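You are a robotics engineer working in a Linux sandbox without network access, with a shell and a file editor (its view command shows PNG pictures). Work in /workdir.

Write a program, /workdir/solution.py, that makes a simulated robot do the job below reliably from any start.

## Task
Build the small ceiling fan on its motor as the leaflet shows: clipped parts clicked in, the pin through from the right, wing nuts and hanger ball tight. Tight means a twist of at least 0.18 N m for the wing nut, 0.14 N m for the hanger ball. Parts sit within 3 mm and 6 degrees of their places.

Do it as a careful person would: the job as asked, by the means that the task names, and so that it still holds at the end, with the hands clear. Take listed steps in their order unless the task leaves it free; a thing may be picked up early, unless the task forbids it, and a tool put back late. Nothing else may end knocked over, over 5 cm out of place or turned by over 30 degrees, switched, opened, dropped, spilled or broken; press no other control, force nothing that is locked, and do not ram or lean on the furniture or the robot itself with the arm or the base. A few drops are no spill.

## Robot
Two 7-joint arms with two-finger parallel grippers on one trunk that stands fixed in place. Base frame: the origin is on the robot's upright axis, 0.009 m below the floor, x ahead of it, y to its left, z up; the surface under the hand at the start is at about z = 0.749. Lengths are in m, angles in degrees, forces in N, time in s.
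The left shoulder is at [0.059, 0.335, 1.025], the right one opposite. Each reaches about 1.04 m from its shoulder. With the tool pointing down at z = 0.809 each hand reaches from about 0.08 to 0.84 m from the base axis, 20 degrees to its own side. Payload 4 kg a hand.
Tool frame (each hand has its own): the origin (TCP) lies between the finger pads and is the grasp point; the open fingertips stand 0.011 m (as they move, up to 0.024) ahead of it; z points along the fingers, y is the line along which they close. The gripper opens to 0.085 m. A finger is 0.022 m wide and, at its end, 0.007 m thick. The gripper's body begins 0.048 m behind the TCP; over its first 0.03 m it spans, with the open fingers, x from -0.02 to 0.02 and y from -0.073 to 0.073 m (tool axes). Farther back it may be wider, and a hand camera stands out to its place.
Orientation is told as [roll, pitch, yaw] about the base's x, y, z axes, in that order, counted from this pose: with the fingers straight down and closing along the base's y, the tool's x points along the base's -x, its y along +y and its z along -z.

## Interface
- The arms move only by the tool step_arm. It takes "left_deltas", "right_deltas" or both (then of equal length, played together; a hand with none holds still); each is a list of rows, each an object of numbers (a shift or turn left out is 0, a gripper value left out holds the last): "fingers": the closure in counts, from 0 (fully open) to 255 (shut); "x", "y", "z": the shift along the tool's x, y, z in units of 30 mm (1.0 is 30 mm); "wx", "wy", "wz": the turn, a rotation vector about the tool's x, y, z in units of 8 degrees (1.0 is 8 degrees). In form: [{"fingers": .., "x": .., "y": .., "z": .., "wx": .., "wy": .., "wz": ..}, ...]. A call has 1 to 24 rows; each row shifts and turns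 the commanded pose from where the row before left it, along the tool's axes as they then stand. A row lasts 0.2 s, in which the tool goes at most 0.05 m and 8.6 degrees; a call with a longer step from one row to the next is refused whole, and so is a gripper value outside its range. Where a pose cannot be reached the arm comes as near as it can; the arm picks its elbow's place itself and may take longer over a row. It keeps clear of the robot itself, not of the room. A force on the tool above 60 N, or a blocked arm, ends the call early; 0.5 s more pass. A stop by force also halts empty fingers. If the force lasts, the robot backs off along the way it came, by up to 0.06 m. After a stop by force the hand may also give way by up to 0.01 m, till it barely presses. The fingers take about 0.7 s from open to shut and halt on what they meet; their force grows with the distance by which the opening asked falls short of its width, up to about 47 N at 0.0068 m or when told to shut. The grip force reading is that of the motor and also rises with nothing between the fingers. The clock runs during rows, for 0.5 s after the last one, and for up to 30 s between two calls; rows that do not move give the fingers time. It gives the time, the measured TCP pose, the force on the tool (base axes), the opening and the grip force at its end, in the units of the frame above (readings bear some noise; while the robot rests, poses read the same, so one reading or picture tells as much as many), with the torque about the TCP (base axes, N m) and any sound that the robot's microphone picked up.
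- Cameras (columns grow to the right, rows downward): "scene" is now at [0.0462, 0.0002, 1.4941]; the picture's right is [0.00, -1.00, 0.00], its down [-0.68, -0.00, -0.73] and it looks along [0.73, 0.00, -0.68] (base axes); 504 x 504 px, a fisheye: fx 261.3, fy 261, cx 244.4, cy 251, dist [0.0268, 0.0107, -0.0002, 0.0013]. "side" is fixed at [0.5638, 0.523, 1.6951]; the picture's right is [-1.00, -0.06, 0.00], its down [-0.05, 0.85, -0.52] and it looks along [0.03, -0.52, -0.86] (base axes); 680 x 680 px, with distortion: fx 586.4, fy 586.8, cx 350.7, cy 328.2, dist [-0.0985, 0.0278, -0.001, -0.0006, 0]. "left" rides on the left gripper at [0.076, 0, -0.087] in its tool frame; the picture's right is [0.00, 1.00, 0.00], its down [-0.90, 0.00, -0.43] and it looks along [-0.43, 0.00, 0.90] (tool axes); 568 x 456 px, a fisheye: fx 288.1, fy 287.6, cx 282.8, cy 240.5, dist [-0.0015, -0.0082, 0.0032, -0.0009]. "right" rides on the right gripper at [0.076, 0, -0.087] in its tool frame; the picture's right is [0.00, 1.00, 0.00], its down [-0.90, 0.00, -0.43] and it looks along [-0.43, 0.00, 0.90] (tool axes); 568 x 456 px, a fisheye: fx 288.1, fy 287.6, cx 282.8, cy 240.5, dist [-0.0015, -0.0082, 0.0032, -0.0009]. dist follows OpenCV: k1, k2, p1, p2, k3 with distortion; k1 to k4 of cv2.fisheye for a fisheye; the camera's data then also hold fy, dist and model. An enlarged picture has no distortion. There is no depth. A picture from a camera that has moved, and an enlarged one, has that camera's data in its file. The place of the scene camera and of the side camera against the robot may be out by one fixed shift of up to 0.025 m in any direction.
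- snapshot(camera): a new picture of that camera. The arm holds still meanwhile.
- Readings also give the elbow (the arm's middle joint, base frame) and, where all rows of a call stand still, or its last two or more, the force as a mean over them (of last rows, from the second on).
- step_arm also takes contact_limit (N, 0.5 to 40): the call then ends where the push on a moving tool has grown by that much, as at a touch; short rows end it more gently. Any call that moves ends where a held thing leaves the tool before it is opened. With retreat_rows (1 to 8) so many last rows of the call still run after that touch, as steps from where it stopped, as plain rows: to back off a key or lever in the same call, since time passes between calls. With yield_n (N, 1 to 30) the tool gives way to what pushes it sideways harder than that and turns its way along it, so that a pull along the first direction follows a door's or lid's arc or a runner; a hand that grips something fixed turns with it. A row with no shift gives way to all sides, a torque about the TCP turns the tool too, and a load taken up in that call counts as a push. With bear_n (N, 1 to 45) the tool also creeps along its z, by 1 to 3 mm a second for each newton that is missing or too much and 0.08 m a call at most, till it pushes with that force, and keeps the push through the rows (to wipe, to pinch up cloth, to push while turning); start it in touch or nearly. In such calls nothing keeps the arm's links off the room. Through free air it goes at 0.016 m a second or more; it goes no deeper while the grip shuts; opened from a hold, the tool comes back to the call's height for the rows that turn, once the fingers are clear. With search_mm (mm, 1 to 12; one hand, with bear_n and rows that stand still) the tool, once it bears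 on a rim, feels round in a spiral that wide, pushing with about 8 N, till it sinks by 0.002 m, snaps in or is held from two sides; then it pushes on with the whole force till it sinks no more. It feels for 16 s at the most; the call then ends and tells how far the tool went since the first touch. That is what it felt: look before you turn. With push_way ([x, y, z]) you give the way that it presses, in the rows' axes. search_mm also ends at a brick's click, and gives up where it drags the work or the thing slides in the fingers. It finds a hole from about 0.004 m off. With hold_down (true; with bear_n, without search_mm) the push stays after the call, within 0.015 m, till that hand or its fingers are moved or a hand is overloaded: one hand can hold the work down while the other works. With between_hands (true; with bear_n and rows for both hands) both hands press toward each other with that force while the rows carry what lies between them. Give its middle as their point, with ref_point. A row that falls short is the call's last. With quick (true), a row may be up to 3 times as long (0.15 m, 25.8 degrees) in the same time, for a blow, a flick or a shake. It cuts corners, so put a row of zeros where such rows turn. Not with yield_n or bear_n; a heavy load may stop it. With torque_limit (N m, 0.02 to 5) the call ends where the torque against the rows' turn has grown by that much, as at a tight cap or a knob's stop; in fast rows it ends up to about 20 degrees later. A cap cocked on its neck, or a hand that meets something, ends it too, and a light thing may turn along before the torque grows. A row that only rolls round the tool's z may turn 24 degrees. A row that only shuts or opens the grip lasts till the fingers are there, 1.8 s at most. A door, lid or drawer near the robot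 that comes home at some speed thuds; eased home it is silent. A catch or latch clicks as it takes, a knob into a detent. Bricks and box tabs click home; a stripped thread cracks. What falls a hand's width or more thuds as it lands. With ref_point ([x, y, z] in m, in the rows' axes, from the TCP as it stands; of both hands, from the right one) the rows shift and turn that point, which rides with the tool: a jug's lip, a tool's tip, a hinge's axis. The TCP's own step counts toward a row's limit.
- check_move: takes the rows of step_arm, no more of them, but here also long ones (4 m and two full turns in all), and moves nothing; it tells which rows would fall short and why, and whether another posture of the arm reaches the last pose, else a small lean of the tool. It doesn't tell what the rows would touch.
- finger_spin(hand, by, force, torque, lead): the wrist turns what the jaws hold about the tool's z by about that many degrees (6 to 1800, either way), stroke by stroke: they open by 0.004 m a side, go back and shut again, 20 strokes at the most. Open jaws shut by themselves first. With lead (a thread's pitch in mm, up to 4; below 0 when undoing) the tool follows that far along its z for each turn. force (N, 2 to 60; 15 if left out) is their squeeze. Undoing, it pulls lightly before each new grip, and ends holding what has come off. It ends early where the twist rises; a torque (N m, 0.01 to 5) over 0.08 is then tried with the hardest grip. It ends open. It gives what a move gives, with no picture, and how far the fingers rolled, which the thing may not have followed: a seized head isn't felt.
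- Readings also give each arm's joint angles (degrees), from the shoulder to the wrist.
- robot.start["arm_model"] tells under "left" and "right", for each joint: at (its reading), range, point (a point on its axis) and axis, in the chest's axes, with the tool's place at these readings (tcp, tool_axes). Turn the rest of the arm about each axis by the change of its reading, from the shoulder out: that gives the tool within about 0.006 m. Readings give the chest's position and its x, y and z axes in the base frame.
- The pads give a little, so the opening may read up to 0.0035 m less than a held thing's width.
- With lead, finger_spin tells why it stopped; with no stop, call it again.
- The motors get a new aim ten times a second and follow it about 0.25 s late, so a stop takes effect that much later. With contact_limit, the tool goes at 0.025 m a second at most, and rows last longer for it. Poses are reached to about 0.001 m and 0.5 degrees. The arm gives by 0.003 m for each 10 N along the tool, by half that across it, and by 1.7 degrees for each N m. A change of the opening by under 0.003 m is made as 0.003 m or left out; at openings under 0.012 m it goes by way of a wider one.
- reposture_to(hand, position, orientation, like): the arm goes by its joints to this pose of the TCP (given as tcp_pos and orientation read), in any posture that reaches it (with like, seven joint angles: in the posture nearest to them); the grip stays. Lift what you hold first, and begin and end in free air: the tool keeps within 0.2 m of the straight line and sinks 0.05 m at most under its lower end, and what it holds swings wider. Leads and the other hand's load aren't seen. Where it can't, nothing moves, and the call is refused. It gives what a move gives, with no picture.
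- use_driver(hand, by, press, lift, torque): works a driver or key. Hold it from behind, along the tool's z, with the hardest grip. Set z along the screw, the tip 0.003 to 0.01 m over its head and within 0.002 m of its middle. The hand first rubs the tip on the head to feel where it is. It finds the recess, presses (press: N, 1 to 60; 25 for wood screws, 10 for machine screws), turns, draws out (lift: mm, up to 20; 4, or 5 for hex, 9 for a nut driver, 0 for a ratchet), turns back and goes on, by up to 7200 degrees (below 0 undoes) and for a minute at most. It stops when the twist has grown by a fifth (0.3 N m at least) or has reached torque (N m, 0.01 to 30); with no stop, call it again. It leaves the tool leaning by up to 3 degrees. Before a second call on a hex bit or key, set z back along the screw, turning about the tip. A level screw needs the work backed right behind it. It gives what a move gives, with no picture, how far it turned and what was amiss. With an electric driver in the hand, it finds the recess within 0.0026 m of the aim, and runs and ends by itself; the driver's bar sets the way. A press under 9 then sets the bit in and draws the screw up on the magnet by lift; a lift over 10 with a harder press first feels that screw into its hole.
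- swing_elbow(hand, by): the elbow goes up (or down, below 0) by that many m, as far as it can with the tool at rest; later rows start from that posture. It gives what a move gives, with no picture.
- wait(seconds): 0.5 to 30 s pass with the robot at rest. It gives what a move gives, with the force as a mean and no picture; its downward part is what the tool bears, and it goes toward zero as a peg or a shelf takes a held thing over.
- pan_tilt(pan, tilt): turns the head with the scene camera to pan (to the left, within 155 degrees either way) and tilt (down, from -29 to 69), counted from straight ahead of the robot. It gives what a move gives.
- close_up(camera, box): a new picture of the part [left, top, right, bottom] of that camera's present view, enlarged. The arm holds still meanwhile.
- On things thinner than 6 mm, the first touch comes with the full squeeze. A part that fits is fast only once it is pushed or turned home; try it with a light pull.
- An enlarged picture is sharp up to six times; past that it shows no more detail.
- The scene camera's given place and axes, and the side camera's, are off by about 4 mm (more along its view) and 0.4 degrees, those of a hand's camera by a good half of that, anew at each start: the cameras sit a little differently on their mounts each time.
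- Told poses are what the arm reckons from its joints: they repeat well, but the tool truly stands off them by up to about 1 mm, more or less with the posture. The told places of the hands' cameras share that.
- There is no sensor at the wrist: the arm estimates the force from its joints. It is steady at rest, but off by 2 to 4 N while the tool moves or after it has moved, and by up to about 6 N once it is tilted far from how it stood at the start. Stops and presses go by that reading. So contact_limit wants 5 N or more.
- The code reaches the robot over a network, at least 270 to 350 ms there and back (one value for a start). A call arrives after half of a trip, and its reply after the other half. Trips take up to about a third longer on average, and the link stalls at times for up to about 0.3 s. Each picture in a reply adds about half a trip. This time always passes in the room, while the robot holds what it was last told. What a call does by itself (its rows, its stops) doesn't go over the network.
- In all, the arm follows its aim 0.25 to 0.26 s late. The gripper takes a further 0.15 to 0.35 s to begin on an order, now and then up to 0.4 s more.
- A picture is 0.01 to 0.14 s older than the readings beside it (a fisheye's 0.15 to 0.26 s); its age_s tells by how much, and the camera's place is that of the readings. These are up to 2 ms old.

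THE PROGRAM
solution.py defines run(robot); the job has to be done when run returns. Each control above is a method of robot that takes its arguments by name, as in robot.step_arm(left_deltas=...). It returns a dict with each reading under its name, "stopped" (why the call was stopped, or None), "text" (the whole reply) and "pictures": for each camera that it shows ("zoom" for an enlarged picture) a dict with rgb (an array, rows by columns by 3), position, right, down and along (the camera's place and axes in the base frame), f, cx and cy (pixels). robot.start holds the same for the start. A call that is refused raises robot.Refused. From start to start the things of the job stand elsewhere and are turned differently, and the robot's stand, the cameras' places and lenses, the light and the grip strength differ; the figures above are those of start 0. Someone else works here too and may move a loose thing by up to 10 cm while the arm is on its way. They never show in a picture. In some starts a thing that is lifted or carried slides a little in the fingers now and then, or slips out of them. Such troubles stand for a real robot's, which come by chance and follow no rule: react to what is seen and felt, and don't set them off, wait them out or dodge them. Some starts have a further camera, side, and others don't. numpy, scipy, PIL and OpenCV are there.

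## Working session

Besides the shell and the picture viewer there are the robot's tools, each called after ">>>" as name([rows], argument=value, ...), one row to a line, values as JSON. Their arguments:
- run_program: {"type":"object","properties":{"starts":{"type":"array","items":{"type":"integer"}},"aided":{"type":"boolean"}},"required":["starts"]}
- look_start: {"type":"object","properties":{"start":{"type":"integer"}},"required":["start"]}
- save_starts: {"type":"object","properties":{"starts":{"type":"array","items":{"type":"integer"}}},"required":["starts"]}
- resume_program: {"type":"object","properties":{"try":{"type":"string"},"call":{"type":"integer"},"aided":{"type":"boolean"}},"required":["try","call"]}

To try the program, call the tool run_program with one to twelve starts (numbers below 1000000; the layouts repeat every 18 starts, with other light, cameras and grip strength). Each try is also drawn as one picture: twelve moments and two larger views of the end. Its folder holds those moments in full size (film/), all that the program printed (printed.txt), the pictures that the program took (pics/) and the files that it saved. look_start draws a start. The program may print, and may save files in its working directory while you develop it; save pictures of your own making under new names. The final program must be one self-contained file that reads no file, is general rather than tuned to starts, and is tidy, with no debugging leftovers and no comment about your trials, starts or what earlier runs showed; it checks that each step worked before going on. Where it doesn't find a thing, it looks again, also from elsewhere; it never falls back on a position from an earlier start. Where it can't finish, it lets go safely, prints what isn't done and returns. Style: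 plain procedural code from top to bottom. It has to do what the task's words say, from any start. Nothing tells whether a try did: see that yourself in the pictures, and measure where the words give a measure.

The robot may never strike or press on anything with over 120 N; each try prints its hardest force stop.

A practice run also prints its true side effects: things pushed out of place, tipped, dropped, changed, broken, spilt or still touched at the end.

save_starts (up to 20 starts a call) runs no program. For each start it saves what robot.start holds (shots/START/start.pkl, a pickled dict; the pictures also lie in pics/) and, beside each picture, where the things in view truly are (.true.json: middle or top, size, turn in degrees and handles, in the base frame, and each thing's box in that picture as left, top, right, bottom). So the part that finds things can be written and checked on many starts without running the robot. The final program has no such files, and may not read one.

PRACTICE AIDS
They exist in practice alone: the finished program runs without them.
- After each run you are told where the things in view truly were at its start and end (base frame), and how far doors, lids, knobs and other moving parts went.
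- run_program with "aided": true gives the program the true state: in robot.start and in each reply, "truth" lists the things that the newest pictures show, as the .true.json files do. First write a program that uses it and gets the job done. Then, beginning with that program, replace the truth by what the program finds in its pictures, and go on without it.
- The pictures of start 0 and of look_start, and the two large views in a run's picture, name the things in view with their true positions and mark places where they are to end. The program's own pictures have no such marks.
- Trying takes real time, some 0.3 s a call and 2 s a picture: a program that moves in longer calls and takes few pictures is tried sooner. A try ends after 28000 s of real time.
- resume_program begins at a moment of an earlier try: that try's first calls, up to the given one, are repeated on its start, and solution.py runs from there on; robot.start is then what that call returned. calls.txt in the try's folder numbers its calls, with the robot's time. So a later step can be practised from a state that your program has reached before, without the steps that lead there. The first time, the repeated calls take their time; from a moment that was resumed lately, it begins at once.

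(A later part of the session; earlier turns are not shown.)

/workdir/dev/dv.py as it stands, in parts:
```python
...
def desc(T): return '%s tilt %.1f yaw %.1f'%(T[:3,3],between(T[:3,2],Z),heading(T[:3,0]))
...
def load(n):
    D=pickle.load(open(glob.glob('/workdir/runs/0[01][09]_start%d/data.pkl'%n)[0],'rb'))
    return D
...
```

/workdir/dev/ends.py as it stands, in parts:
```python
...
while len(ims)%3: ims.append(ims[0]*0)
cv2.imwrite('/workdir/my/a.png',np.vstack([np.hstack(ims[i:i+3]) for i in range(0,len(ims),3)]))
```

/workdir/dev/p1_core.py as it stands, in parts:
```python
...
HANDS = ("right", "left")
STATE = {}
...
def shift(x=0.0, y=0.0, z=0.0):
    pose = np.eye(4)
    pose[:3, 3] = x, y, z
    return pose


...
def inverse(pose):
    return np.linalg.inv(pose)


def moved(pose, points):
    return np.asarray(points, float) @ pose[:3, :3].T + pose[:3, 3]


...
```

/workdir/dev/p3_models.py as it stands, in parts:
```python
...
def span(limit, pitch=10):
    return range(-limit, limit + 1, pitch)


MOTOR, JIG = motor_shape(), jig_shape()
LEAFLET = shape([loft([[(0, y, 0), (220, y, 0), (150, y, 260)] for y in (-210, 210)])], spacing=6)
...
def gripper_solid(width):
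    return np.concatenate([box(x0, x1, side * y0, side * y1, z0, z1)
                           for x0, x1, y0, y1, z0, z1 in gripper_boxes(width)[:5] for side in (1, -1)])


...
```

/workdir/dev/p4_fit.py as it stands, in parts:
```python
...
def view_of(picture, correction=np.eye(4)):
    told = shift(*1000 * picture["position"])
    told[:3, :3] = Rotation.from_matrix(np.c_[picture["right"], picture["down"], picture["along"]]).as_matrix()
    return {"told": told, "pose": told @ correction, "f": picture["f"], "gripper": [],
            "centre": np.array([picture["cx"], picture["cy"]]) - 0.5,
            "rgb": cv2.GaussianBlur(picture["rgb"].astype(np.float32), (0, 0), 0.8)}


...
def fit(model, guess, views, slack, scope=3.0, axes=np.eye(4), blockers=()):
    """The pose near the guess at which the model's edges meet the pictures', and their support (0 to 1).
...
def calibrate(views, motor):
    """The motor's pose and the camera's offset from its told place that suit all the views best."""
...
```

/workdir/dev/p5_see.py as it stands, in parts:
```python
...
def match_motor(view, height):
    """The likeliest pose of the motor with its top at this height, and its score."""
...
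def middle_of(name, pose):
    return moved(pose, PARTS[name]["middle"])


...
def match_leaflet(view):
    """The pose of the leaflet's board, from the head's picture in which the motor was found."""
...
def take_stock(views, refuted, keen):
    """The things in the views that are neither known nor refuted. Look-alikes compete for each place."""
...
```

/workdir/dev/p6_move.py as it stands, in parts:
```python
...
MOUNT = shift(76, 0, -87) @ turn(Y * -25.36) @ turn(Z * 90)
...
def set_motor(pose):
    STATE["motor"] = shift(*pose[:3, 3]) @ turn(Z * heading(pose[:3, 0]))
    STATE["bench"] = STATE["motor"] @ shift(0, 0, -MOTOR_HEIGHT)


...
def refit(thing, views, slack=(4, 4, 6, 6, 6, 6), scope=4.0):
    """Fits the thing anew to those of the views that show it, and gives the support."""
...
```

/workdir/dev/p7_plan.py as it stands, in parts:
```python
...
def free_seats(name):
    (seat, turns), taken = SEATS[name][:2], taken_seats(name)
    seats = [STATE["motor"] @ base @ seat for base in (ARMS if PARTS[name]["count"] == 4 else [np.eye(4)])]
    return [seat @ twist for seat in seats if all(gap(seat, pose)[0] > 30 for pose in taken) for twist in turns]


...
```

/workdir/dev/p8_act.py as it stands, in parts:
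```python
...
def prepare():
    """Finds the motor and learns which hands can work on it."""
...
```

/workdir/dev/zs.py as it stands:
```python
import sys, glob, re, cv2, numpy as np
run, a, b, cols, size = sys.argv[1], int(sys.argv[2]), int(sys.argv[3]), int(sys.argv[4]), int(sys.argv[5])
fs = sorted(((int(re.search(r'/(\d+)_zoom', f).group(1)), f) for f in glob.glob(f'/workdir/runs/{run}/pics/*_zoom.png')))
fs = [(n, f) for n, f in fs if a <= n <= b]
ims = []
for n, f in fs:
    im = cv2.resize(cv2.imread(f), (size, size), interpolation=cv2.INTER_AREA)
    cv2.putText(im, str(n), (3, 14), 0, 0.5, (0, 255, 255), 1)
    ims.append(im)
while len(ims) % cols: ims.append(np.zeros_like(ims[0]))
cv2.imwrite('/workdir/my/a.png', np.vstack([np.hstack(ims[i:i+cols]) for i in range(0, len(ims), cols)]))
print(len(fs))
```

```bash
cd /workdir; cat dev/p3_models.py dev/p4_fit.py
```

```text
# ---------------------------------------------------------------- the motor, its jig and the parts

MOTOR_HEIGHT, STUD_HEIGHT, DOWEL_PITCH = 53.0, 20.8, 17.5
ARMS = [turn(Z * angle) @ shift(86) for angle in (45, -45, 135, -135)]
ROD_STAND = shift(-35, -245, 6)


def socket(x, length, width, height, wall):
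    steps = [(0, 0), (0, height), (wall, height), (2 * wall, height - 0.7 * wall), (2 * wall, 0), (0, 0)]
    return loft([level(oblong(length - inset, width - inset) + [x, 0], z) for inset, z in steps], caps=False)


def motor_shape():
    """The origin is the middle of the motor's top, with the black clip toward +x."""
    pegs = [moved(arm @ shift(x), lathe([(2.5, 0.1), (2.5, height - 1.5), (1.5, height)], 12))
            for arm in ARMS for x, height in ((-DOWEL_PITCH, 10.4), (0, STUD_HEIGHT), (DOWEL_PITCH, 10.4))]
    sockets = [socket(0, 27.2, 17.1, 32, 3.4), socket(-26, 16.8, 30.8, 6, 2), socket(26, 16.8, 30.8, 6, 2)]
    irons = [moved(arm @ shift(-10.2, 0, -3), rounded_box(74, 29.8, 6, 0.8)) for arm in ARMS]
    housing = lathe([(54.6, -18), (54.6, -2.2), (53.9, -0.7), (52.4, 0.05)], 48)
    return shape(sockets + pegs, irons + [housing], spacing=1.5)


def jig_shape():
    """The cradle and the racks that are bolted down round it; the origin is on the bench under the motor."""
    def post(x, y, radius, height):
        return prism(circle(radius, 8) + [x, y], 0, height)

    spoke = [box(-30, 114, -10, 10, 0, 4), post(57, 0, 4, 8), post(102, 0, 4.5, 52),
             post(-27, 19.4, 4, 50), post(-27, -19.4, 4, 50)]
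    cradle = [moved(arm, solid) for arm in ARMS for solid in spoke] + [lathe([(66, 0), (66, 5), (56, 5), (56, 36)])]
    blade_rack = [box(-182, 142, 252, 277, 0, 4), box(-182, 142, 376, 397, 0, 4)]
    for x in (-155, -65, 25, 115):
        blade_rack += [box(x - 12, x + 12, 245, 285, 0, 16), post(x, 387, 5, 15)]
    blade_rack += [post(x, y, 4, 8) for x in (-110, 70) for y in (265, 387)]
    clamp_rack = [box(103, 137, -430, -218, 0, 4), box(108, 114, -430, -218, 0, 14), box(126, 132, -430, -218, 0, 14)]
    rod_stand = [box(-60, -10, -361, -225, 0, 4), box(-49, -21, -254, -236, 0, 30), post(-35, -286, 4, 8),
                 box(-43, -27, -324, -306, 0, 22), box(-38, -32, -341, -335, 0, 12)]
    return shape(cradle + blade_rack + clamp_rack + rod_stand, spacing=2)


def three_holes(thickness):
    return [(x, z, 2.95 if x else 3.35, facing) for x in (-DOWEL_PITCH, 0, DOWEL_PITCH)
            for z, facing in ((0, -1), (thickness, 1))]


def blade_shape():
    stations = [(-26, 22, 0), (31.6, 22, 0), (53, 27.7, 4.5), (74, 31.8, 9), (105, 35.6, 9), (130, 36.9, 9),
                (143, 36.55, 9), (154, 32.3, 9), (161.6, 23.1, 9), (164.1, 11.3, 9)]
    rings = [moved(shift(x, 0, 2.45) @ turn(X * twist) @ turn(Y * 90), level(oblong(4.9, 2 * half), 0))
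             for x, half, twist in stations]
    return shape([loft(rings)], holes=three_holes(4.9), spacing=1.5)


def nut_shape():
    wing = [(6.6, 3.4), (14.8, 6.7), (15.6, 15.2), (13.9, 17.3), (9.3, 17.3), (5.1, 8.6)]
    return shape([lathe([(2.85, 0), (6.7, 0), (6.4, 8.05), (2.85, 8.05), (2.85, 0)]),
                  *(loft([[(x, side * y, z) for y, z in wing] for x in (-1.8, 1.8)]) for side in (1, -1))])


def block_shape(height, radius):
    return shape([moved(shift(0, 0, height / 2), rounded_box(12.2, 26, height, radius))])


def turned_shape(*profile):
    return shape([lathe([*profile, profile[0]], 36)], spacing=2)


def rod_shape():
    tube = [(10.3, 33.4), (10.3, 111.2), (5.7, 111.2), (5.7, 123.7), (4.7, 124.7)]
    bore = moved(shift(0, 0, 18.8) @ turn(X * 90), lathe([(3.3, -4.15), (3.3, 4.15)], 16))
    return shape([lathe(tube), box(-9.9, 9.9, -4.1, 4.1, 0, 33.4), bore], spacing=1.5)


def pin_shape():
    profile = [(5.5, -14), (6.3, -13.2), (6.3, -0.6), (5.7, 0), (2.6, 0), (2.6, 29), (1.8, 30)]
    return shape([moved(turn(Y * 90), lathe(profile))])


def grips(anchor, width, leans, depths, spins=(0,), cost=0.0, seats=True, corners=True):
    """Grips that close along the anchor's y, leaning about it, with the fingertips so deep past it.

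    With corners, the anchor may also lie near a corner of the pads. Only grips that seat may fit the part.
    """
    return [{"pose": turn(Z * spin) @ anchor @ turn(Y * lean) @ turn(Z * flip) @ DOWN
             @ shift(side * (11 - depth), 0, depth - fingertip(width)),
             "width": width, "seats": seats, "cost": cost + 7 / depth + 0.3 * abs(side)}
            for spin in spins for lean in leans for flip in (0, 180) for depth in depths
            for side in ((0, -1, 1) if corners else (0,))]


def part(model, colour, count, rests, holds, perch=0.0, layings=None):
    """Rests are the turns in which the part can lie, layings those in which it may be put down.

    Perch is how high above the bench it mostly lies.
    """
    corners = model["faces"].reshape(-1, 3)
    middle = (corners.min(0) + corners.max(0)) / 2

    def on_floor(turns):
        return [shift(0, 0, -moved(pose, corners - middle)[:, 2].min()) @ pose @ shift(*-middle) for pose in turns]

    return {"model": model, "colour": colour, "count": count, "perch": perch, "middle": middle,
            "radius": np.linalg.norm(corners - middle, axis=1).max(), "grips": holds,
            "rests": on_floor(rests), "layings": on_floor(layings or rests[:2])}


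def span(limit, pitch=10):
    return range(-limit, limit + 1, pitch)


MOTOR, JIG = motor_shape(), jig_shape()
LEAFLET = shape([loft([[(0, y, 0), (220, y, 0), (150, y, 260)] for y in (-210, 210)])], spacing=6)
UPRIGHT, LYING, INVERTED, ON_END = turn(Y * 0), turn(Y * 90), turn(Y * 180), turn(X * 90)
BALL_GRIPS = grips(shift(0, 0, 18), 40, span(30), (8,), range(0, 180, 15), corners=False)
PARTS = {
    "blade": part(
        blade_shape(), "wood", 4, [turn(X * -6)], perch=8,
        holds=[hold for x in (17, 0, -14)
               for hold in grips(shift(x, 0, 4.5), 44, span(50), (3, 4, 8), cost=(17 - x) / 40)]
        + grips(shift(128, 0, 4.5) @ turn(X * 9), 74, span(50), (3,), cost=4, seats=False)),
    "yoke cover": part(
        turned_shape((44.55, 0), (44.55, 30), (17.05, 44.2), (17.05, 55.3), (11.25, 55.3), (11.25, 42), (41.5, 28),
                     (41.5, 0)), "blue", 1, [UPRIGHT],
        grips(shift(0, 0, 52), 34, span(40), (5,), range(0, 180, 15), corners=False)
        + grips(shift(0, 0, 54.5), 34, range(-95, -54, 5), (6,), cost=2, seats=False, corners=False)
        + grips(shift(0, 43, 4), 4, range(120, 241, 20), (7,), range(0, 360, 45), cost=2, seats=False),
        layings=[turn(Y * tilt) for tilt in (0, 0, 24, 138)]),
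    "canopy": part(
        turned_shape((11.6, 0), (22, 0), (43.9, 13.55), (48.05, 33.75), (45, 33.75), (41.6, 15.8), (21.7, 3),
                     (11.6, 3)), "blue", 1, [UPRIGHT],
        grips(shift(0, 45.8, 30) @ turn(X * -11), 4, span(20), (10,), range(0, 360, 15), corners=False)),
    "downrod": part(
        rod_shape(), "blue", 1, [LYING @ turn(Z * roll) for roll in (0, 90, 45, 135)],
        grips(shift(0, 0, 98), 21, span(30), (14,), range(0, 180, 30), corners=False)
        + grips(shift(0, 0, 90), 21, (-55, -40, 40, 55), (6,), range(0, 180, 10), cost=1)
        + grips(shift(0, 0, 65), 21, range(60, 121, 15), (6,), range(0, 360, 10), seats=False, corners=False),
        layings=[LYING @ turn(Z * roll) for roll in range(0, 180, 10)]),
    "clamp": part(
        shape([prism(oblong(49.8, 22, 8, 5), 0, 6)], holes=three_holes(6)), "blue", 4, [UPRIGHT], perch=14,
        holds=[hold for spin, width in ((0, 22), (90, 50)) for depth, cost in ((4.5, 0), (3, 3))
               for hold in grips(shift(0, 0, 5.5), width, span(40, 5), (depth,), (spin,), cost + spin / 90)]),
    "hanger ball": part(
        turned_shape((6.35, 0), (11.9, 0), (17.4, 5), (20, 12.2), (20, 24), (6.35, 24)), "black", 1,
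        [UPRIGHT, INVERTED, LYING], BALL_GRIPS
        + grips(shift(0, 0, 17), 40, range(45, 316, 15), (7,), range(0, 180, 15), cost=2, seats=False, corners=False),
        layings=[tilt @ turn(Z * spin) for tilt in (UPRIGHT, turn(Y * 85)) for spin in (0, 45, 90, 135)]),
    "capacitor": part(
        block_shape(21.9, 0.9), "black", 1, [LYING, UPRIGHT, ON_END],
        grips(shift(0, 0, 17), 26, span(130), (3, 8))),
    "terminal block": part(
        block_shape(19.05, 1.2), "orange", 1, [LYING, UPRIGHT, ON_END],
        grips(shift(0, 0, 16), 26, span(130), (3, 8))),
    "pin": part(
        pin_shape(), "brass", 1, [UPRIGHT, turn(Y * -90)], grips(shift(-7), 12.6, span(60), (3.5, 5))
        + grips(shift(14), 5.2, span(40), (3.5,), cost=2, seats=False), layings=[UPRIGHT]),
    "wing nut": part(
        nut_shape(), "steel", 4, [UPRIGHT, turn(Y * 117), *(LYING @ turn(Z * roll) for roll in (0, -18, 18))],
        grips(shift(0, 0, 14), 31, span(170), (2, 3.5, 5.5, 9)), layings=[turn(Y * tilt) for tilt in (0, 0, 20, 117)]),
}


def gripper_boxes(width):
    """One half (y > 0) of the gripper in the tool frame, as rows of x0, x1, y0, y1, z0, z1."""
    pad, tip = width / 2, fingertip(width)
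    return np.array([(-11, 11, pad, pad + 7.3, tip - 38, tip), (-9, 9, pad, pad + 12.5, tip - 38, tip - 6.5),
                     (-14, 14, pad, pad + 20, tip - 45, tip - 28), (-19.5, 19.5, pad, pad + 30, -50, tip - 38),
                     (-20, 20, 0, 64 + pad / 4.5, -80, -48), (-55, 20, 0, 19, -118, -80),
                     (-38, 38, 0, 64, -100, -78), (-40, 100, 0, 24, -118, -78), (-46, 82, 0, 46, -340, -100)])


def gripper_solid(width):
    return np.concatenate([box(x0, x1, side * y0, side * y1, z0, z1)
                           for x0, x1, y0, y1, z0, z1 in gripper_boxes(width)[:5] for side in (1, -1)])


def gripper_points(width, count=2):
    return np.array([(x, side * y, z) for x0, x1, y0, y1, z0, z1 in gripper_boxes(width) for side in (1, -1)
                     for x in np.linspace(x0, x1, count) for y in (y0, y1) for z in np.linspace(z0, z1, count)])


# ---------------------------------------------------------------- fitting models to pictures

def view_of(picture, correction=np.eye(4)):
    told = shift(*1000 * picture["position"])
    told[:3, :3] = Rotation.from_matrix(np.c_[picture["right"], picture["down"], picture["along"]]).as_matrix()
    return {"told": told, "pose": told @ correction, "f": picture["f"], "gripper": [],
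            "centre": np.array([picture["cx"], picture["cy"]]) - 0.5,
            "rgb": cv2.GaussianBlur(picture["rgb"].astype(np.float32), (0, 0), 0.8)}


def project(view, points):
    local = moved(inverse(view["pose"]), points)
    return view["centre"] + view["f"] * local[..., :2] / np.maximum(local[..., 2:], 1.0)


def in_picture(view, pixels, border=4):
    return np.all((pixels > border) & (pixels < np.array(view["rgb"].shape[1::-1]) - 1 - border), -1)


def sample(image, pixels):
    pixels = pixels.astype(np.float32)
    return cv2.remap(image, pixels[..., 0], pixels[..., 1], cv2.INTER_LINEAR, borderMode=cv2.BORDER_REPLICATE)


def hidden(eye, points, faces):
    """Which points have one of the triangles between them and the eye."""
    rays, faces = points - eye, faces - eye
    axis = unit(rays.sum(0))
    across = np.array([np.cross(axis, X + Y), np.cross(axis, X - Y)]).T
    seen, spots = (v @ across / np.maximum(v @ axis, 1)[..., None] for v in (rays, faces))
    faces = faces[np.all((spots.min(1) < seen.max(0, initial=-9)) & (spots.max(1) > seen.min(0, initial=9)), 1)]
    sides = np.cross(faces, np.roll(faces, -1, 1))
    depth = np.sum(sides[:, 0] * faces[:, 2], 1)
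    sides, depth = sides[depth < -1e-6], depth[depth < -1e-6]
    a, b, c = (rays @ sides[:, i].T for i in range(3))
    return np.any((a <= 0) & (b <= 0) & (c <= 0) & (a + b + c < 1.0002 * depth), 1)


def seen_edges(model, pose, view, blockers=(), most=700):
    """The numbers of the model's edge points that show in the view, and which of them are outline."""
    back = inverse(pose)
    eye = moved(back, view["pose"][:3, 3])
    left, right = (np.sum(model[side] * (eye - model["points"]), 1) > 0 for side in ("left", "right"))
    shown = np.flatnonzero((left != right) | (model["crease"] & left))
    shown = shown[in_picture(view, project(view, moved(pose, model["points"][shown])))]
    shown = shown[::len(shown) // (2 * most) + 1]
    for faces in [model["faces"], *(moved(back, blocker) for blocker in (*view["gripper"], *blockers))]:
        shown = shown[~hidden(eye, model["points"][shown], faces)]
    return shown, (left != right)[shown]


def find_edges(model, pose, view, scope, blockers):
    """Searches the picture across each seen edge point for steps in colour."""
    shown, outline = seen_edges(model, pose, view, blockers)
    if len(shown) < 8:
        return None
    points = moved(pose, model["points"][shown])
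    scale = view["f"] / np.median(moved(inverse(view["pose"]), points)[:, 2])
    pixels = project(view, points)
    along = unit(project(view, points + 0.1 * model["ways"][shown] @ pose[:3, :3].T) - pixels)
    across = along[:, ::-1] * [1, -1]
    half = int(scope * scale) + 3
    lines = pixels[:, None] + across[:, None] * np.arange(-half - 2, half + 3)[:, None]
    colours = sum(sample(view["rgb"], lines + along[:, None] * side) for side in (-2, 0, 2)) / 3
    rise = colours[:, 2:] - colours[:, :-2]
    rise = np.linalg.norm(rise - 0.55 * rise.mean(2, keepdims=True), axis=2)
    before, peak, after = rise[:, :-2], rise[:, 1:-1], rise[:, 2:]
    places = np.arange(-half, half + 1) + 0.5 * (after - before) / np.maximum(2 * peak - before - after, 1e-3)
    strength = (peak >= before) * (peak > after) * peak ** 2 / (peak ** 2 + 60) * (peak / (peak + 15)) ** 0.5
    return {"view": view, "points": model["points"][shown], "pixels": pixels, "across": across, "scale": scale,
            "places": places, "strength": strength, "outline": outline}


def edge_errors(edges, pose, spread):
    """For each edge point: the way (mm) to its likeliest step, its weight, and how a shift would move it."""
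    view, points = edges["view"], moved(pose, edges["points"])
    offsets = np.sum((project(view, points) - edges["pixels"]) * edges["across"], 1)
    errors = (edges["places"] - offsets[:, None]) / edges["scale"]
    weights = edges["strength"] * np.exp(-0.5 * np.minimum((errors / max(spread, 1.2 / edges["scale"])) ** 2, 60))
    best = np.arange(len(points)), weights.argmax(1)
    local = moved(inverse(view["pose"]), points)
    slopes = np.c_[edges["across"], -np.sum(edges["across"] * local[:, :2], 1) / local[:, 2]]
    slopes = slopes * view["f"] / local[:, 2:] / edges["scale"] @ view["pose"][:3, :3].T
    return errors[best], weights[best], slopes, points


def fit(model, guess, views, slack, scope=3.0, axes=np.eye(4), blockers=()):
    """The pose near the guess at which the model's edges meet the pictures', and their support (0 to 1).

    Slack tells how far the guess may be off: three shifts and three turns along the given axes.
    Scope tells how far to either side of each edge the search begins.
    """
    axes = axes[:3, :3]
    stiffness = np.diag(1 / np.r_[slack[:3], np.radians(slack[3:])] ** 2)
    pose, change = guess.copy(), np.zeros(6)
    for spread in np.geomspace(scope / 1.5, 0.2, 4):
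        found = [edges for view in views if (edges := find_edges(model, pose, view, 2.2 * spread, blockers))]
        if not found:
            return guess, 0.0
        for narrowing in (1, 1, 1, 0.8, 0.8, 0.65):
            errors, weights, slopes, points = map(np.concatenate, zip(*(
                edge_errors(edges, pose, spread * narrowing) for edges in found)))
            rates = np.c_[slopes @ axes, np.cross(points - pose[:3, 3], slopes) @ axes]
            weighted = rates.T * weights / (0.6 + 2 * spread) ** 2
            delta = np.linalg.solve(weighted @ rates + stiffness, weighted @ errors - stiffness @ change)
            change += delta
            pose[:3, :3] = turn(np.degrees(axes @ delta[3:]))[:3, :3] @ pose[:3, :3]
            pose[:3, 3] += axes @ delta[:3]
    outline = np.concatenate([edges["outline"] for edges in found])
    return pose, np.average(weights, weights=0.3 + outline)


def calibrate(views, motor):
    """The motor's pose and the camera's offset from its told place that suit all the views best."""
    correction, motor = np.eye(4), motor.copy()
    slack = np.r_[3, 3, 5, np.radians([0.4] * 3), 50, 50, 50, np.radians([0.15, 0.15, 10]), [0.35] * 3 * len(views)]
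    change = np.zeros(len(slack))
    for spread in np.geomspace(5, 0.22, 28):
        normal, pull, support = np.diag(slack ** -2), -change * slack ** -2, []
        for number, view in enumerate(views):
            own = slice(12 + 3 * number, 15 + 3 * number)
            view["pose"], pose = view["told"] @ correction, shift(*change[own]) @ motor
            edges = find_edges(MOTOR, pose, view, 2.2 * spread, ())
            if edges is None:
                return motor, correction, 0.0
            errors, weights, slopes, points = edge_errors(edges, pose, spread)
            axes, rates = view["pose"][:3, :3], np.zeros((len(errors), len(slack)))
            rates[:, :6] = -np.c_[slopes @ axes, np.cross(points - view["pose"][:3, 3], slopes) @ axes]
            rates[:, 6:12] = np.c_[slopes, np.cross(points - pose[:3, 3], slopes)]
            rates[:, own] = slopes
            weighted = rates.T * weights / (0.6 + 2 * spread) ** 2
            normal, pull = normal + weighted @ rates, pull + weighted @ errors
            support.append(weights.mean())
        delta = np.linalg.solve(normal, pull)
        change += delta
        correction = correction @ shift(*delta[:3]) @ turn(np.degrees(delta[3:6]))
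        motor[:3, :3] = turn(np.degrees(delta[9:12]))[:3, :3] @ motor[:3, :3]
        motor[:3, 3] += delta[6:9]
    return motor, correction, min(support)
```

```bash
cd /workdir; cat > dev/near.py <<'EOF'
"""near.py RUN x y z radius cols size [max] : sheet of zoom pictures that show the point (mm), cropped round it"""
import sys, glob, json, cv2, numpy as np
run = sys.argv[1]; P = np.array(list(map(float, sys.argv[2:5]))); R = float(sys.argv[5]); cols, size = int(sys.argv[6]), int(sys.argv[7]); mx = int(sys.argv[8]); first = int(sys.argv[9]) if len(sys.argv) > 9 else 0
ims = []
for f in sorted(glob.glob(f'/workdir/runs/{run}/pics/*_zoom.json'), key=lambda f: int(f.split('/')[-1].split('_')[0])):
    n = int(f.split('/')[-1].split('_')[0])
    if n < first: continue
    j = json.load(open(f)); d = P - 1000 * np.array(j['position']); l = np.array([d @ j['right'], d @ j['down'], d @ j['along']])
    if l[2] < 10: continue
    p = np.array([j['cx'], j['cy']]) + j['f'] * l[:2] / l[2]
    if not (10 < p.min() and p.max() < 558): continue
    ims.append((n, f, p, j['f'] * R / l[2]))
print(len(ims), [i[0] for i in ims])
ims = [ims[int(k)] for k in np.linspace(0, len(ims) - 1, min(mx, len(ims)))]
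out = []
for n, f, p, r in ims:
    s = size / 2 / r
    im = cv2.warpAffine(cv2.imread(f[:-4] + 'png'), np.array([[s, 0, size / 2 - s * p[0]], [0, s, size / 2 - s * p[1]]]), (size, size), flags=cv2.INTER_CUBIC)
    cv2.putText(im, str(n), (3, 14), 0, 0.5, (0, 255, 255), 1); out.append(im)
while len(out) % cols: out.append(out[0] * 0)
cv2.imwrite('/workdir/my/a.png', np.vstack([np.hstack(out[i:i + cols]) for i in range(0, len(out), cols)]))
EOF
python3 dev/near.py 063_start186431 622 194 746 40 6 250 24; cp my/a.png my/b.png;  python3 dev/near.py 063_start287189 556 -605 738 50 6 250 24; cat runs/063_start186431/pics/998_zoom.json
```

```text
125 [12, 18, 65, 73, 78, 91, 96, 176, 478, 482, 487, 496, 513, 517, 526, 535, 562, 621, 626, 638, 642, 866, 870, 882, 886, 1040, 1050, 1594, 1598, 1610, 1614, 1661, 1665, 1698, 1702, 1710, 1714, 1718, 1766, 1771, 1804, 1808, 1824, 1828, 1890, 1894, 1906, 1910, 1955, 1959, 1963, 1967, 1979, 1983, 2029, 2033, 2037, 2041, 2053, 2060, 2109, 2113, 2118, 2123, 2127, 2131, 2135, 2147, 2151, 2199, 2203, 2240, 2244, 2256, 2260, 2308, 2312, 2316, 2320, 2328, 2332, 2336, 2382, 2386, 2391, 2397, 2401, 2413, 2417, 2500, 2512, 2516, 2520, 2567, 2571, 2587, 2591, 2603, 2607, 2669, 2673, 2688, 2692, 2740, 2745, 2758, 2763, 2767, 2771, 2775, 2787, 2792, 2837, 2841, 2857, 2861, 2869, 2873, 2880, 2926, 2930, 2954, 2958, 2970, 2974]
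95 [127, 132, 136, 760, 765, 769, 854, 858, 862, 957, 961, 966, 1043, 1047, 1056, 1060, 1293, 1297, 1301, 1377, 1381, 1385, 1455, 1459, 1463, 1467, 1554, 1558, 1562, 1566, 1880, 1884, 1888, 1973, 1977, 2063, 2068, 2073, 2077, 2081, 2158, 2162, 2166, 2243, 2253, 2257, 2355, 2360, 2364, 2438, 2442, 2446, 2519, 2523, 2608, 2612, 2616, 2681, 2685, 2689, 2700, 2704, 2786, 2790, 2794, 2883, 2887, 2971, 2975, 2979, 3060, 3064, 3068, 3072, 3146, 3150, 3154, 3222, 3226, 3230, 3298, 3302, 3339, 3421, 3425, 3429, 3515, 3523, 3527, 3531, 3620, 3624, 3696, 3701, 3705]
{"position": [0.7607, 0.0435, 0.949], "right": [0.6864, -0.7272, -0.0124], "down": [-0.717, -0.6795, 0.156], "along": [-0.1219, -0.0982, -0.9877], "f": 538.6, "cx": 276.6, "cy": 152.6, "age_s": 0.232}
```

View /workdir/my/b.png

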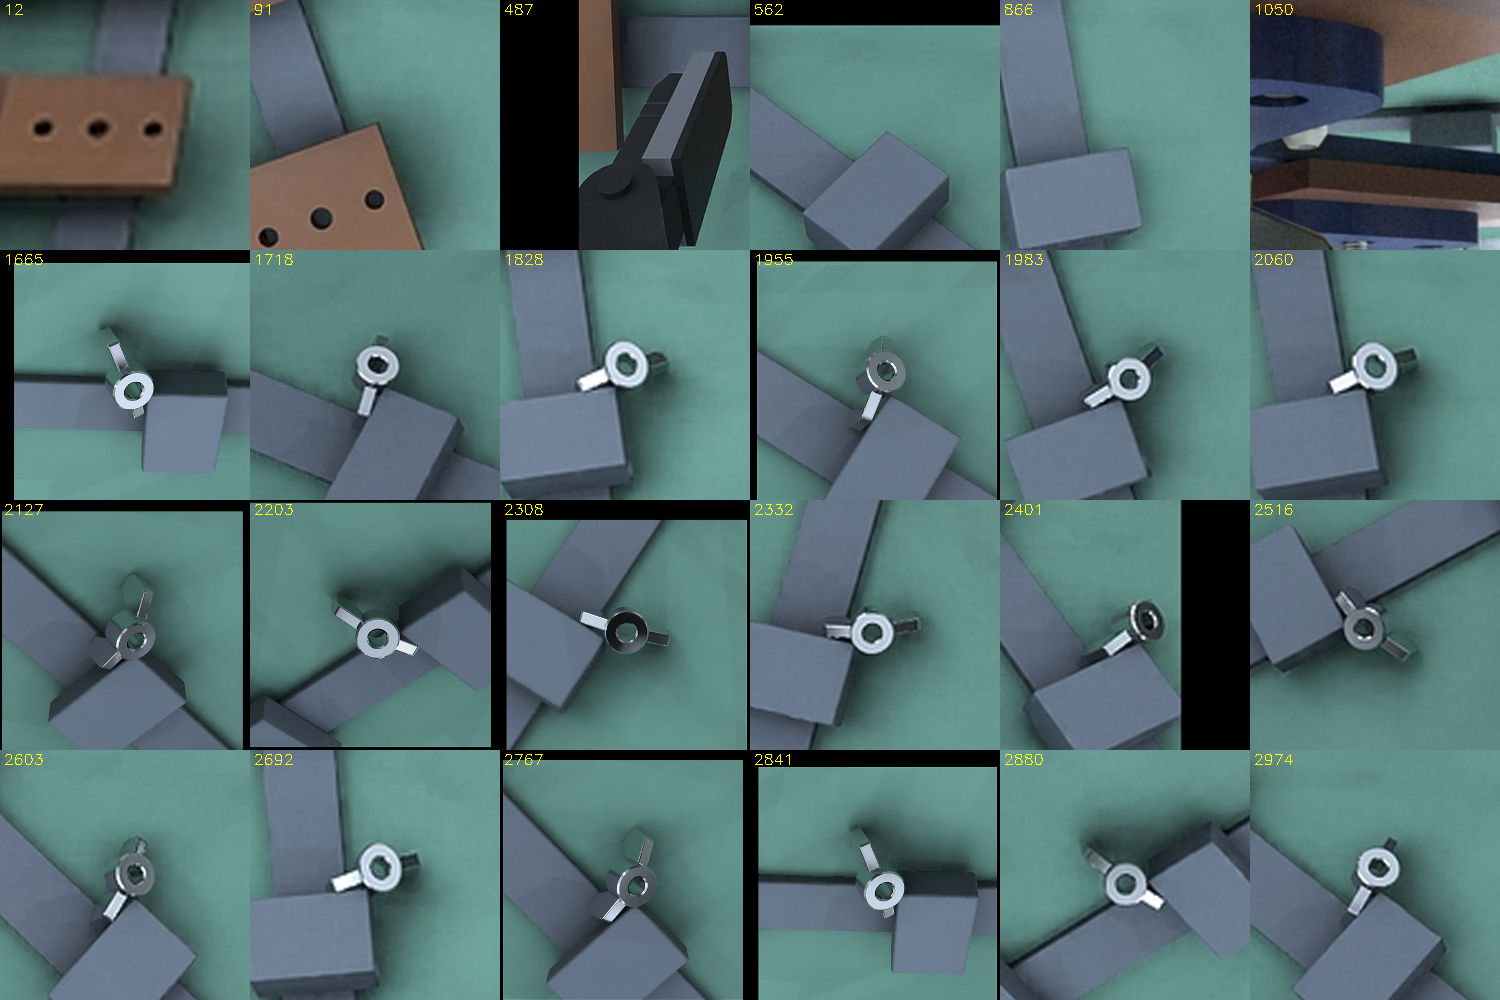

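View /workdir/my/a.png

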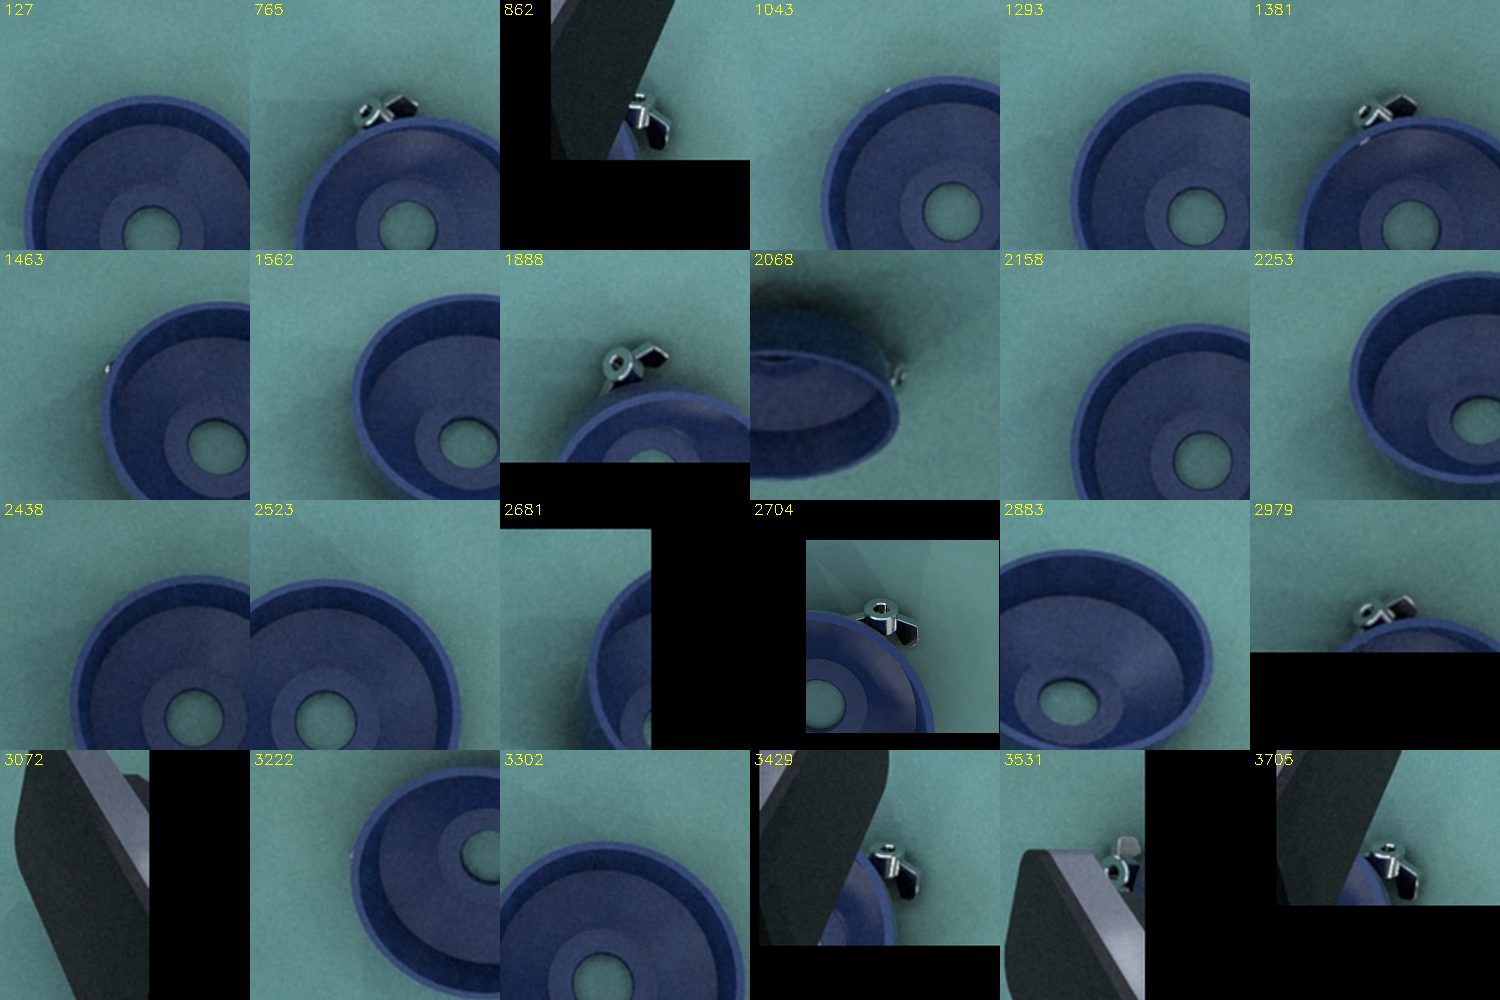

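```bash
cd /workdir
head -5 runs/063_start186431/calls.txt | cut -c1-250; nproc; free -g | head -2; python3 dev/zs.py 063_start186431 1540 1990 14 110; cp my/a.png my/b.png; python3 dev/zs.py 063_start287189 680 1130 14 110
```

```text
1 5.6 s step_arm
2 9.8 s step_arm
3 11.1 s step_arm
4 16.9 s step_arm
5 21.2 s step_arm
2
               total        used        free      shared  buff/cache   available
Mem:               3           0           3           0           0           3
97
97
```

View /workdir/my/b.png

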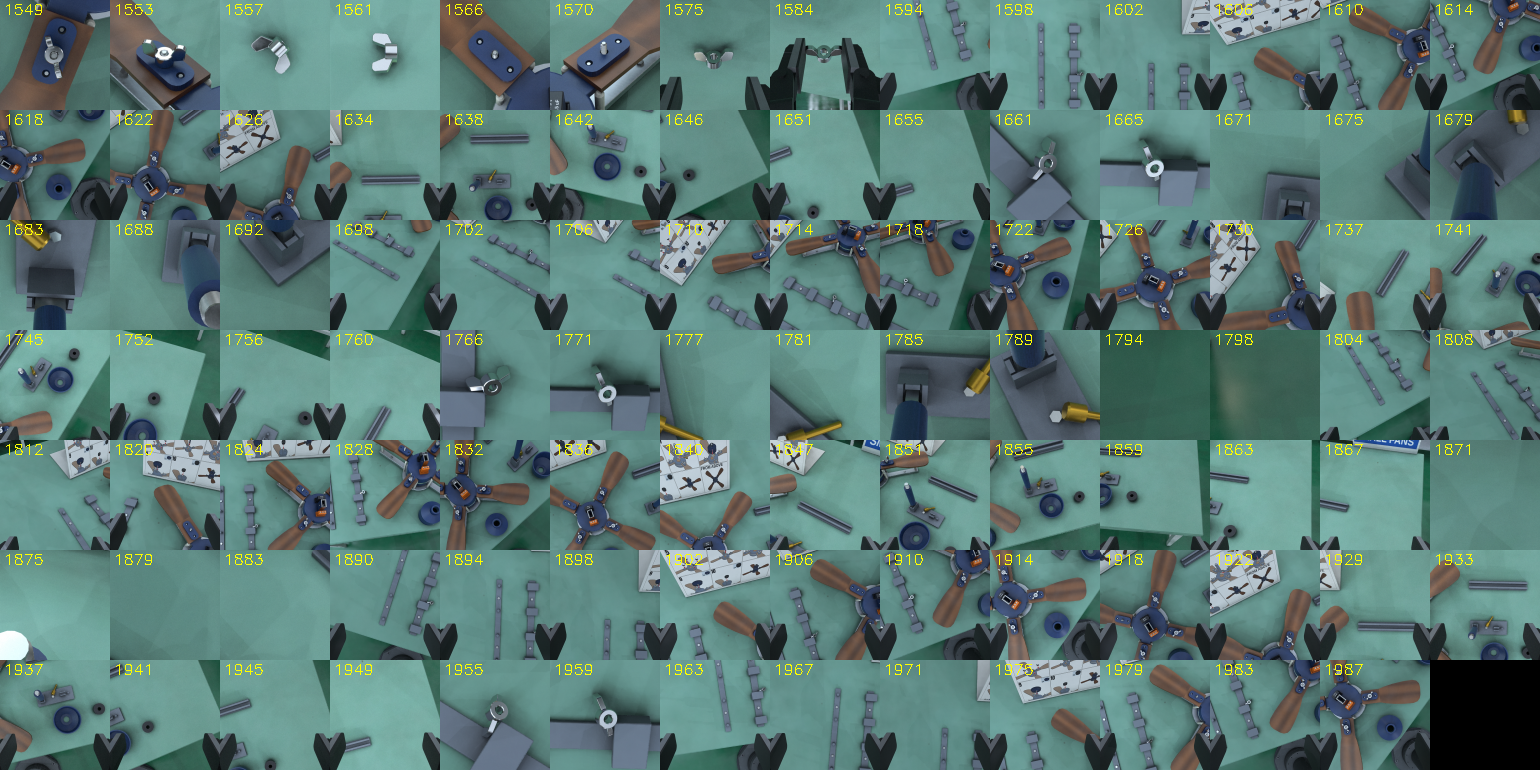

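View /workdir/my/a.png

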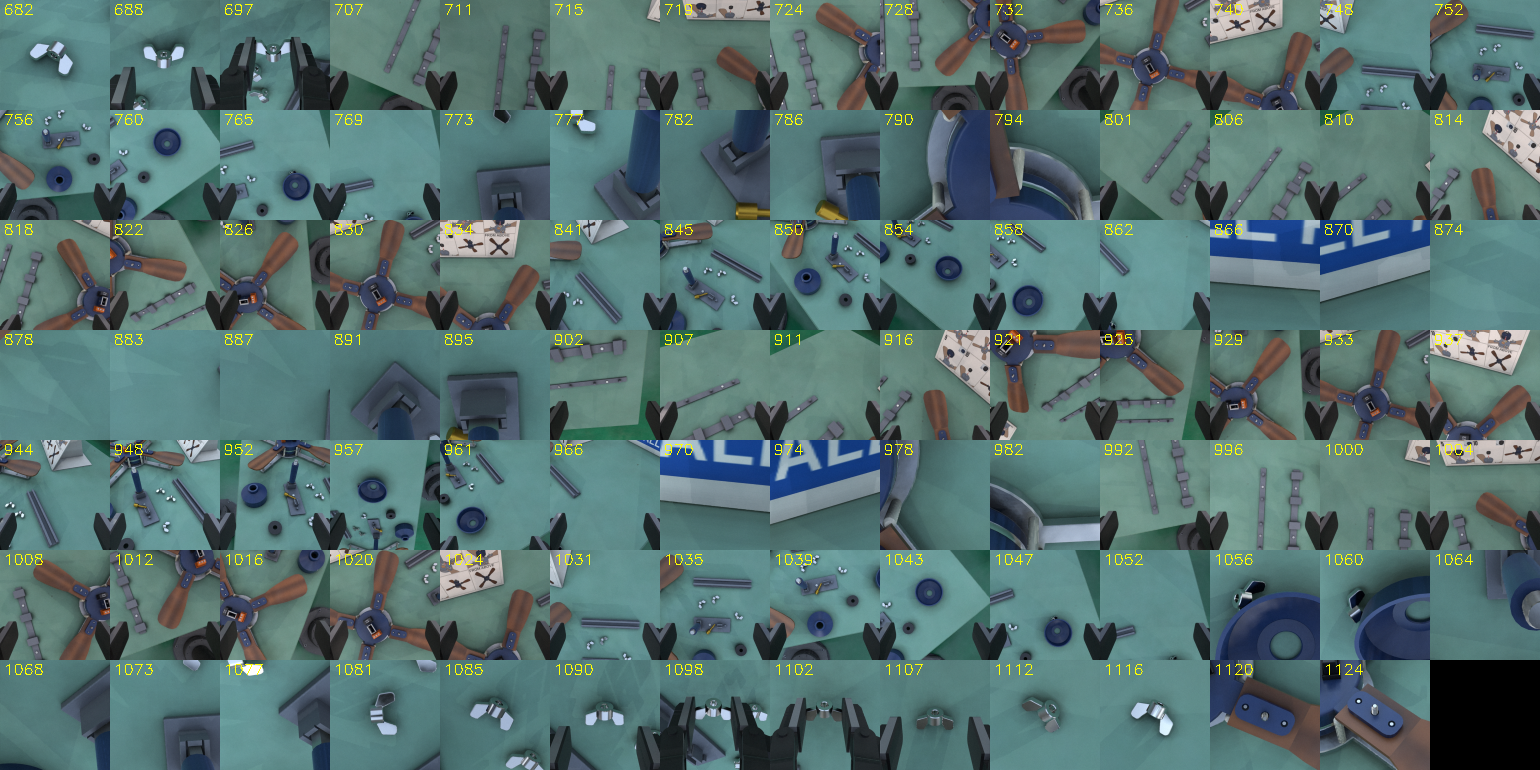

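```bash
cd /workdir; cat >> dev/dv.py <<'EOF'
def numbers(run): return sorted(int(f.split('/')[-1].split('_')[0]) for f in glob.glob('/workdir/runs/%s/pics/*_zoom.png'%run))
def cview(run,n,hand=None,width=85):
    """a zoom view of a clean run; the hand is told by the camera's side unless given"""
    f='/workdir/runs/%s/pics/%03d_zoom.png'%(run,n); j={a:np.array(b) if isinstance(b,list) else b for a,b in json.load(open(f[:-3]+'json')).items()}
    hand=hand or ('left' if moved(inverse(STATE['bench']),1000*j['position'])[1]>40 else 'right')
    v=view_of(j|{'rgb':cv2.imread(f)[:,:,::-1]},STATE['correction'].get(hand,np.eye(4)))|{'camera':hand}
    if hand in HANDS: v['gripper']=[moved(v['told']@inverse(MOUNT),gripper_solid(width))]
    return v
def rebuild(run):
    """STATE of a clean run after prepare(), from its first pictures"""
    import os
    c='/workdir/my/state_%s.pkl'%run
    if os.path.exists(c): STATE.update(pickle.load(open(c,'rb'))); return
    STATE.update(things=[],load=None,hands=list(HANDS),failures=0,tried=[],greens={},correction={h:np.eye(4) for h in HANDS},random=np.random.default_rng(0))
    N=numbers(run); k=0
    while True:
        head=cview(run,N[k],'scene%d'%k); k+=1; m,s=match_motor(head,795)
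        if s>.45: break
    set_motor(m); M=[]
    for h in HANDS[::-1]:
        V=[cview(run,n,h) for n in N[k:k+4]]; k+=4
        m,_=max((match_motor(V[0],z) for z in STATE['motor'][2,3]+np.array(span(30))),key=second); m,_=fit(MOTOR,m,V[:1],[9,9,20,.3,.3,5],4)
        m,STATE['correction'][h],s=calibrate(V,m); M.append(m); print(h,s,desc(m))
    set_motor(np.mean(M,0)); STATE['leaflet']=match_leaflet(head)
    STATE['leaflet'],_=fit(LEAFLET,STATE['leaflet']@shift(-5),[cview(run,n) for n in N[k:k+15]],[15,15,.01,.01,.01,3],20)
    pickle.dump(dict(STATE),open(c,'wb'))
def survey_views(run,first):
    N=numbers(run); k=N.index(first); return [cview(run,n,'left' if i<9 else 'right') for i,n in enumerate(N[k:k+15])]
def with_fitted(names):
    STATE['things']=[]
    for name in names: STATE['things'].append(dict(name=name,pose=free_seats(name)[0],merit=1,sure=True,handled=True,fast=True,fitted=True))
EOF
./P <<'EOF'
from dv import *
for run,first in (('063_start186431',1594),('063_start287189',707)):
    rebuild(run); with_fitted(["terminal block","capacitor"]+["blade"]*4+["clamp"]*4)
    V=survey_views(run,first); t=time.time()
    found=take_stock(V,[],False); print(time.time()-t,[(t['name'],round(t['merit'],2),middle_of(t['name'],t['pose']).round()) for t in found])
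    STATE['things']+=found
    for t in found: refit(t,V)
    pickle.dump(STATE['things'],open('/workdir/my/things_%s.pkl'%run,'wb'))
EOF
```

```text
left 0.5672448389029313 [663.66 -48.95 787.85] tilt 0.1 yaw -1.0
right 0.562838041566723 [661.9  -48.4  789.62] tilt 0.2 yaw -0.5
22.50938320159912 [('canopy', np.float64(1.08), array([ 529., -360.,  752.])), ('yoke cover', np.float64(0.99), array([486., -63., 762.])), ('downrod', np.float64(2.53), array([ 623., -292.,  804.])), ('hanger ball', np.float64(0.99), array([ 539., -479.,  748.])), ('pin', np.float64(0.98), array([ 635., -338.,  759.])), ('wing nut', np.float64(0.65), array([619., 196., 742.]))]
left 0.49172890267750885 [638.23 -74.56 785.45] tilt 0.0 yaw -6.6
right 0.553411854967514 [637.91 -73.57 785.63] tilt 0.0 yaw -6.5
30.538498163223267 [('canopy', np.float64(1.07), array([ 512., -600.,  750.])), ('yoke cover', np.float64(1.02), array([ 435., -322.,  760.])), ('downrod', np.float64(2.48), array([ 576., -313.,  801.])), ('hanger ball', np.float64(1.0), array([ 476., -457.,  744.])), ('pin', np.float64(1.04), array([ 546., -346.,  756.])), ('wing nut', np.float64(1.17), array([ 650., -328.,  740.])), ('wing nut', np.float64(1.17), array([ 594., -458.,  738.])), ('wing nut', np.float64(1.15), array([ 663., -379.,  738.]))]
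```

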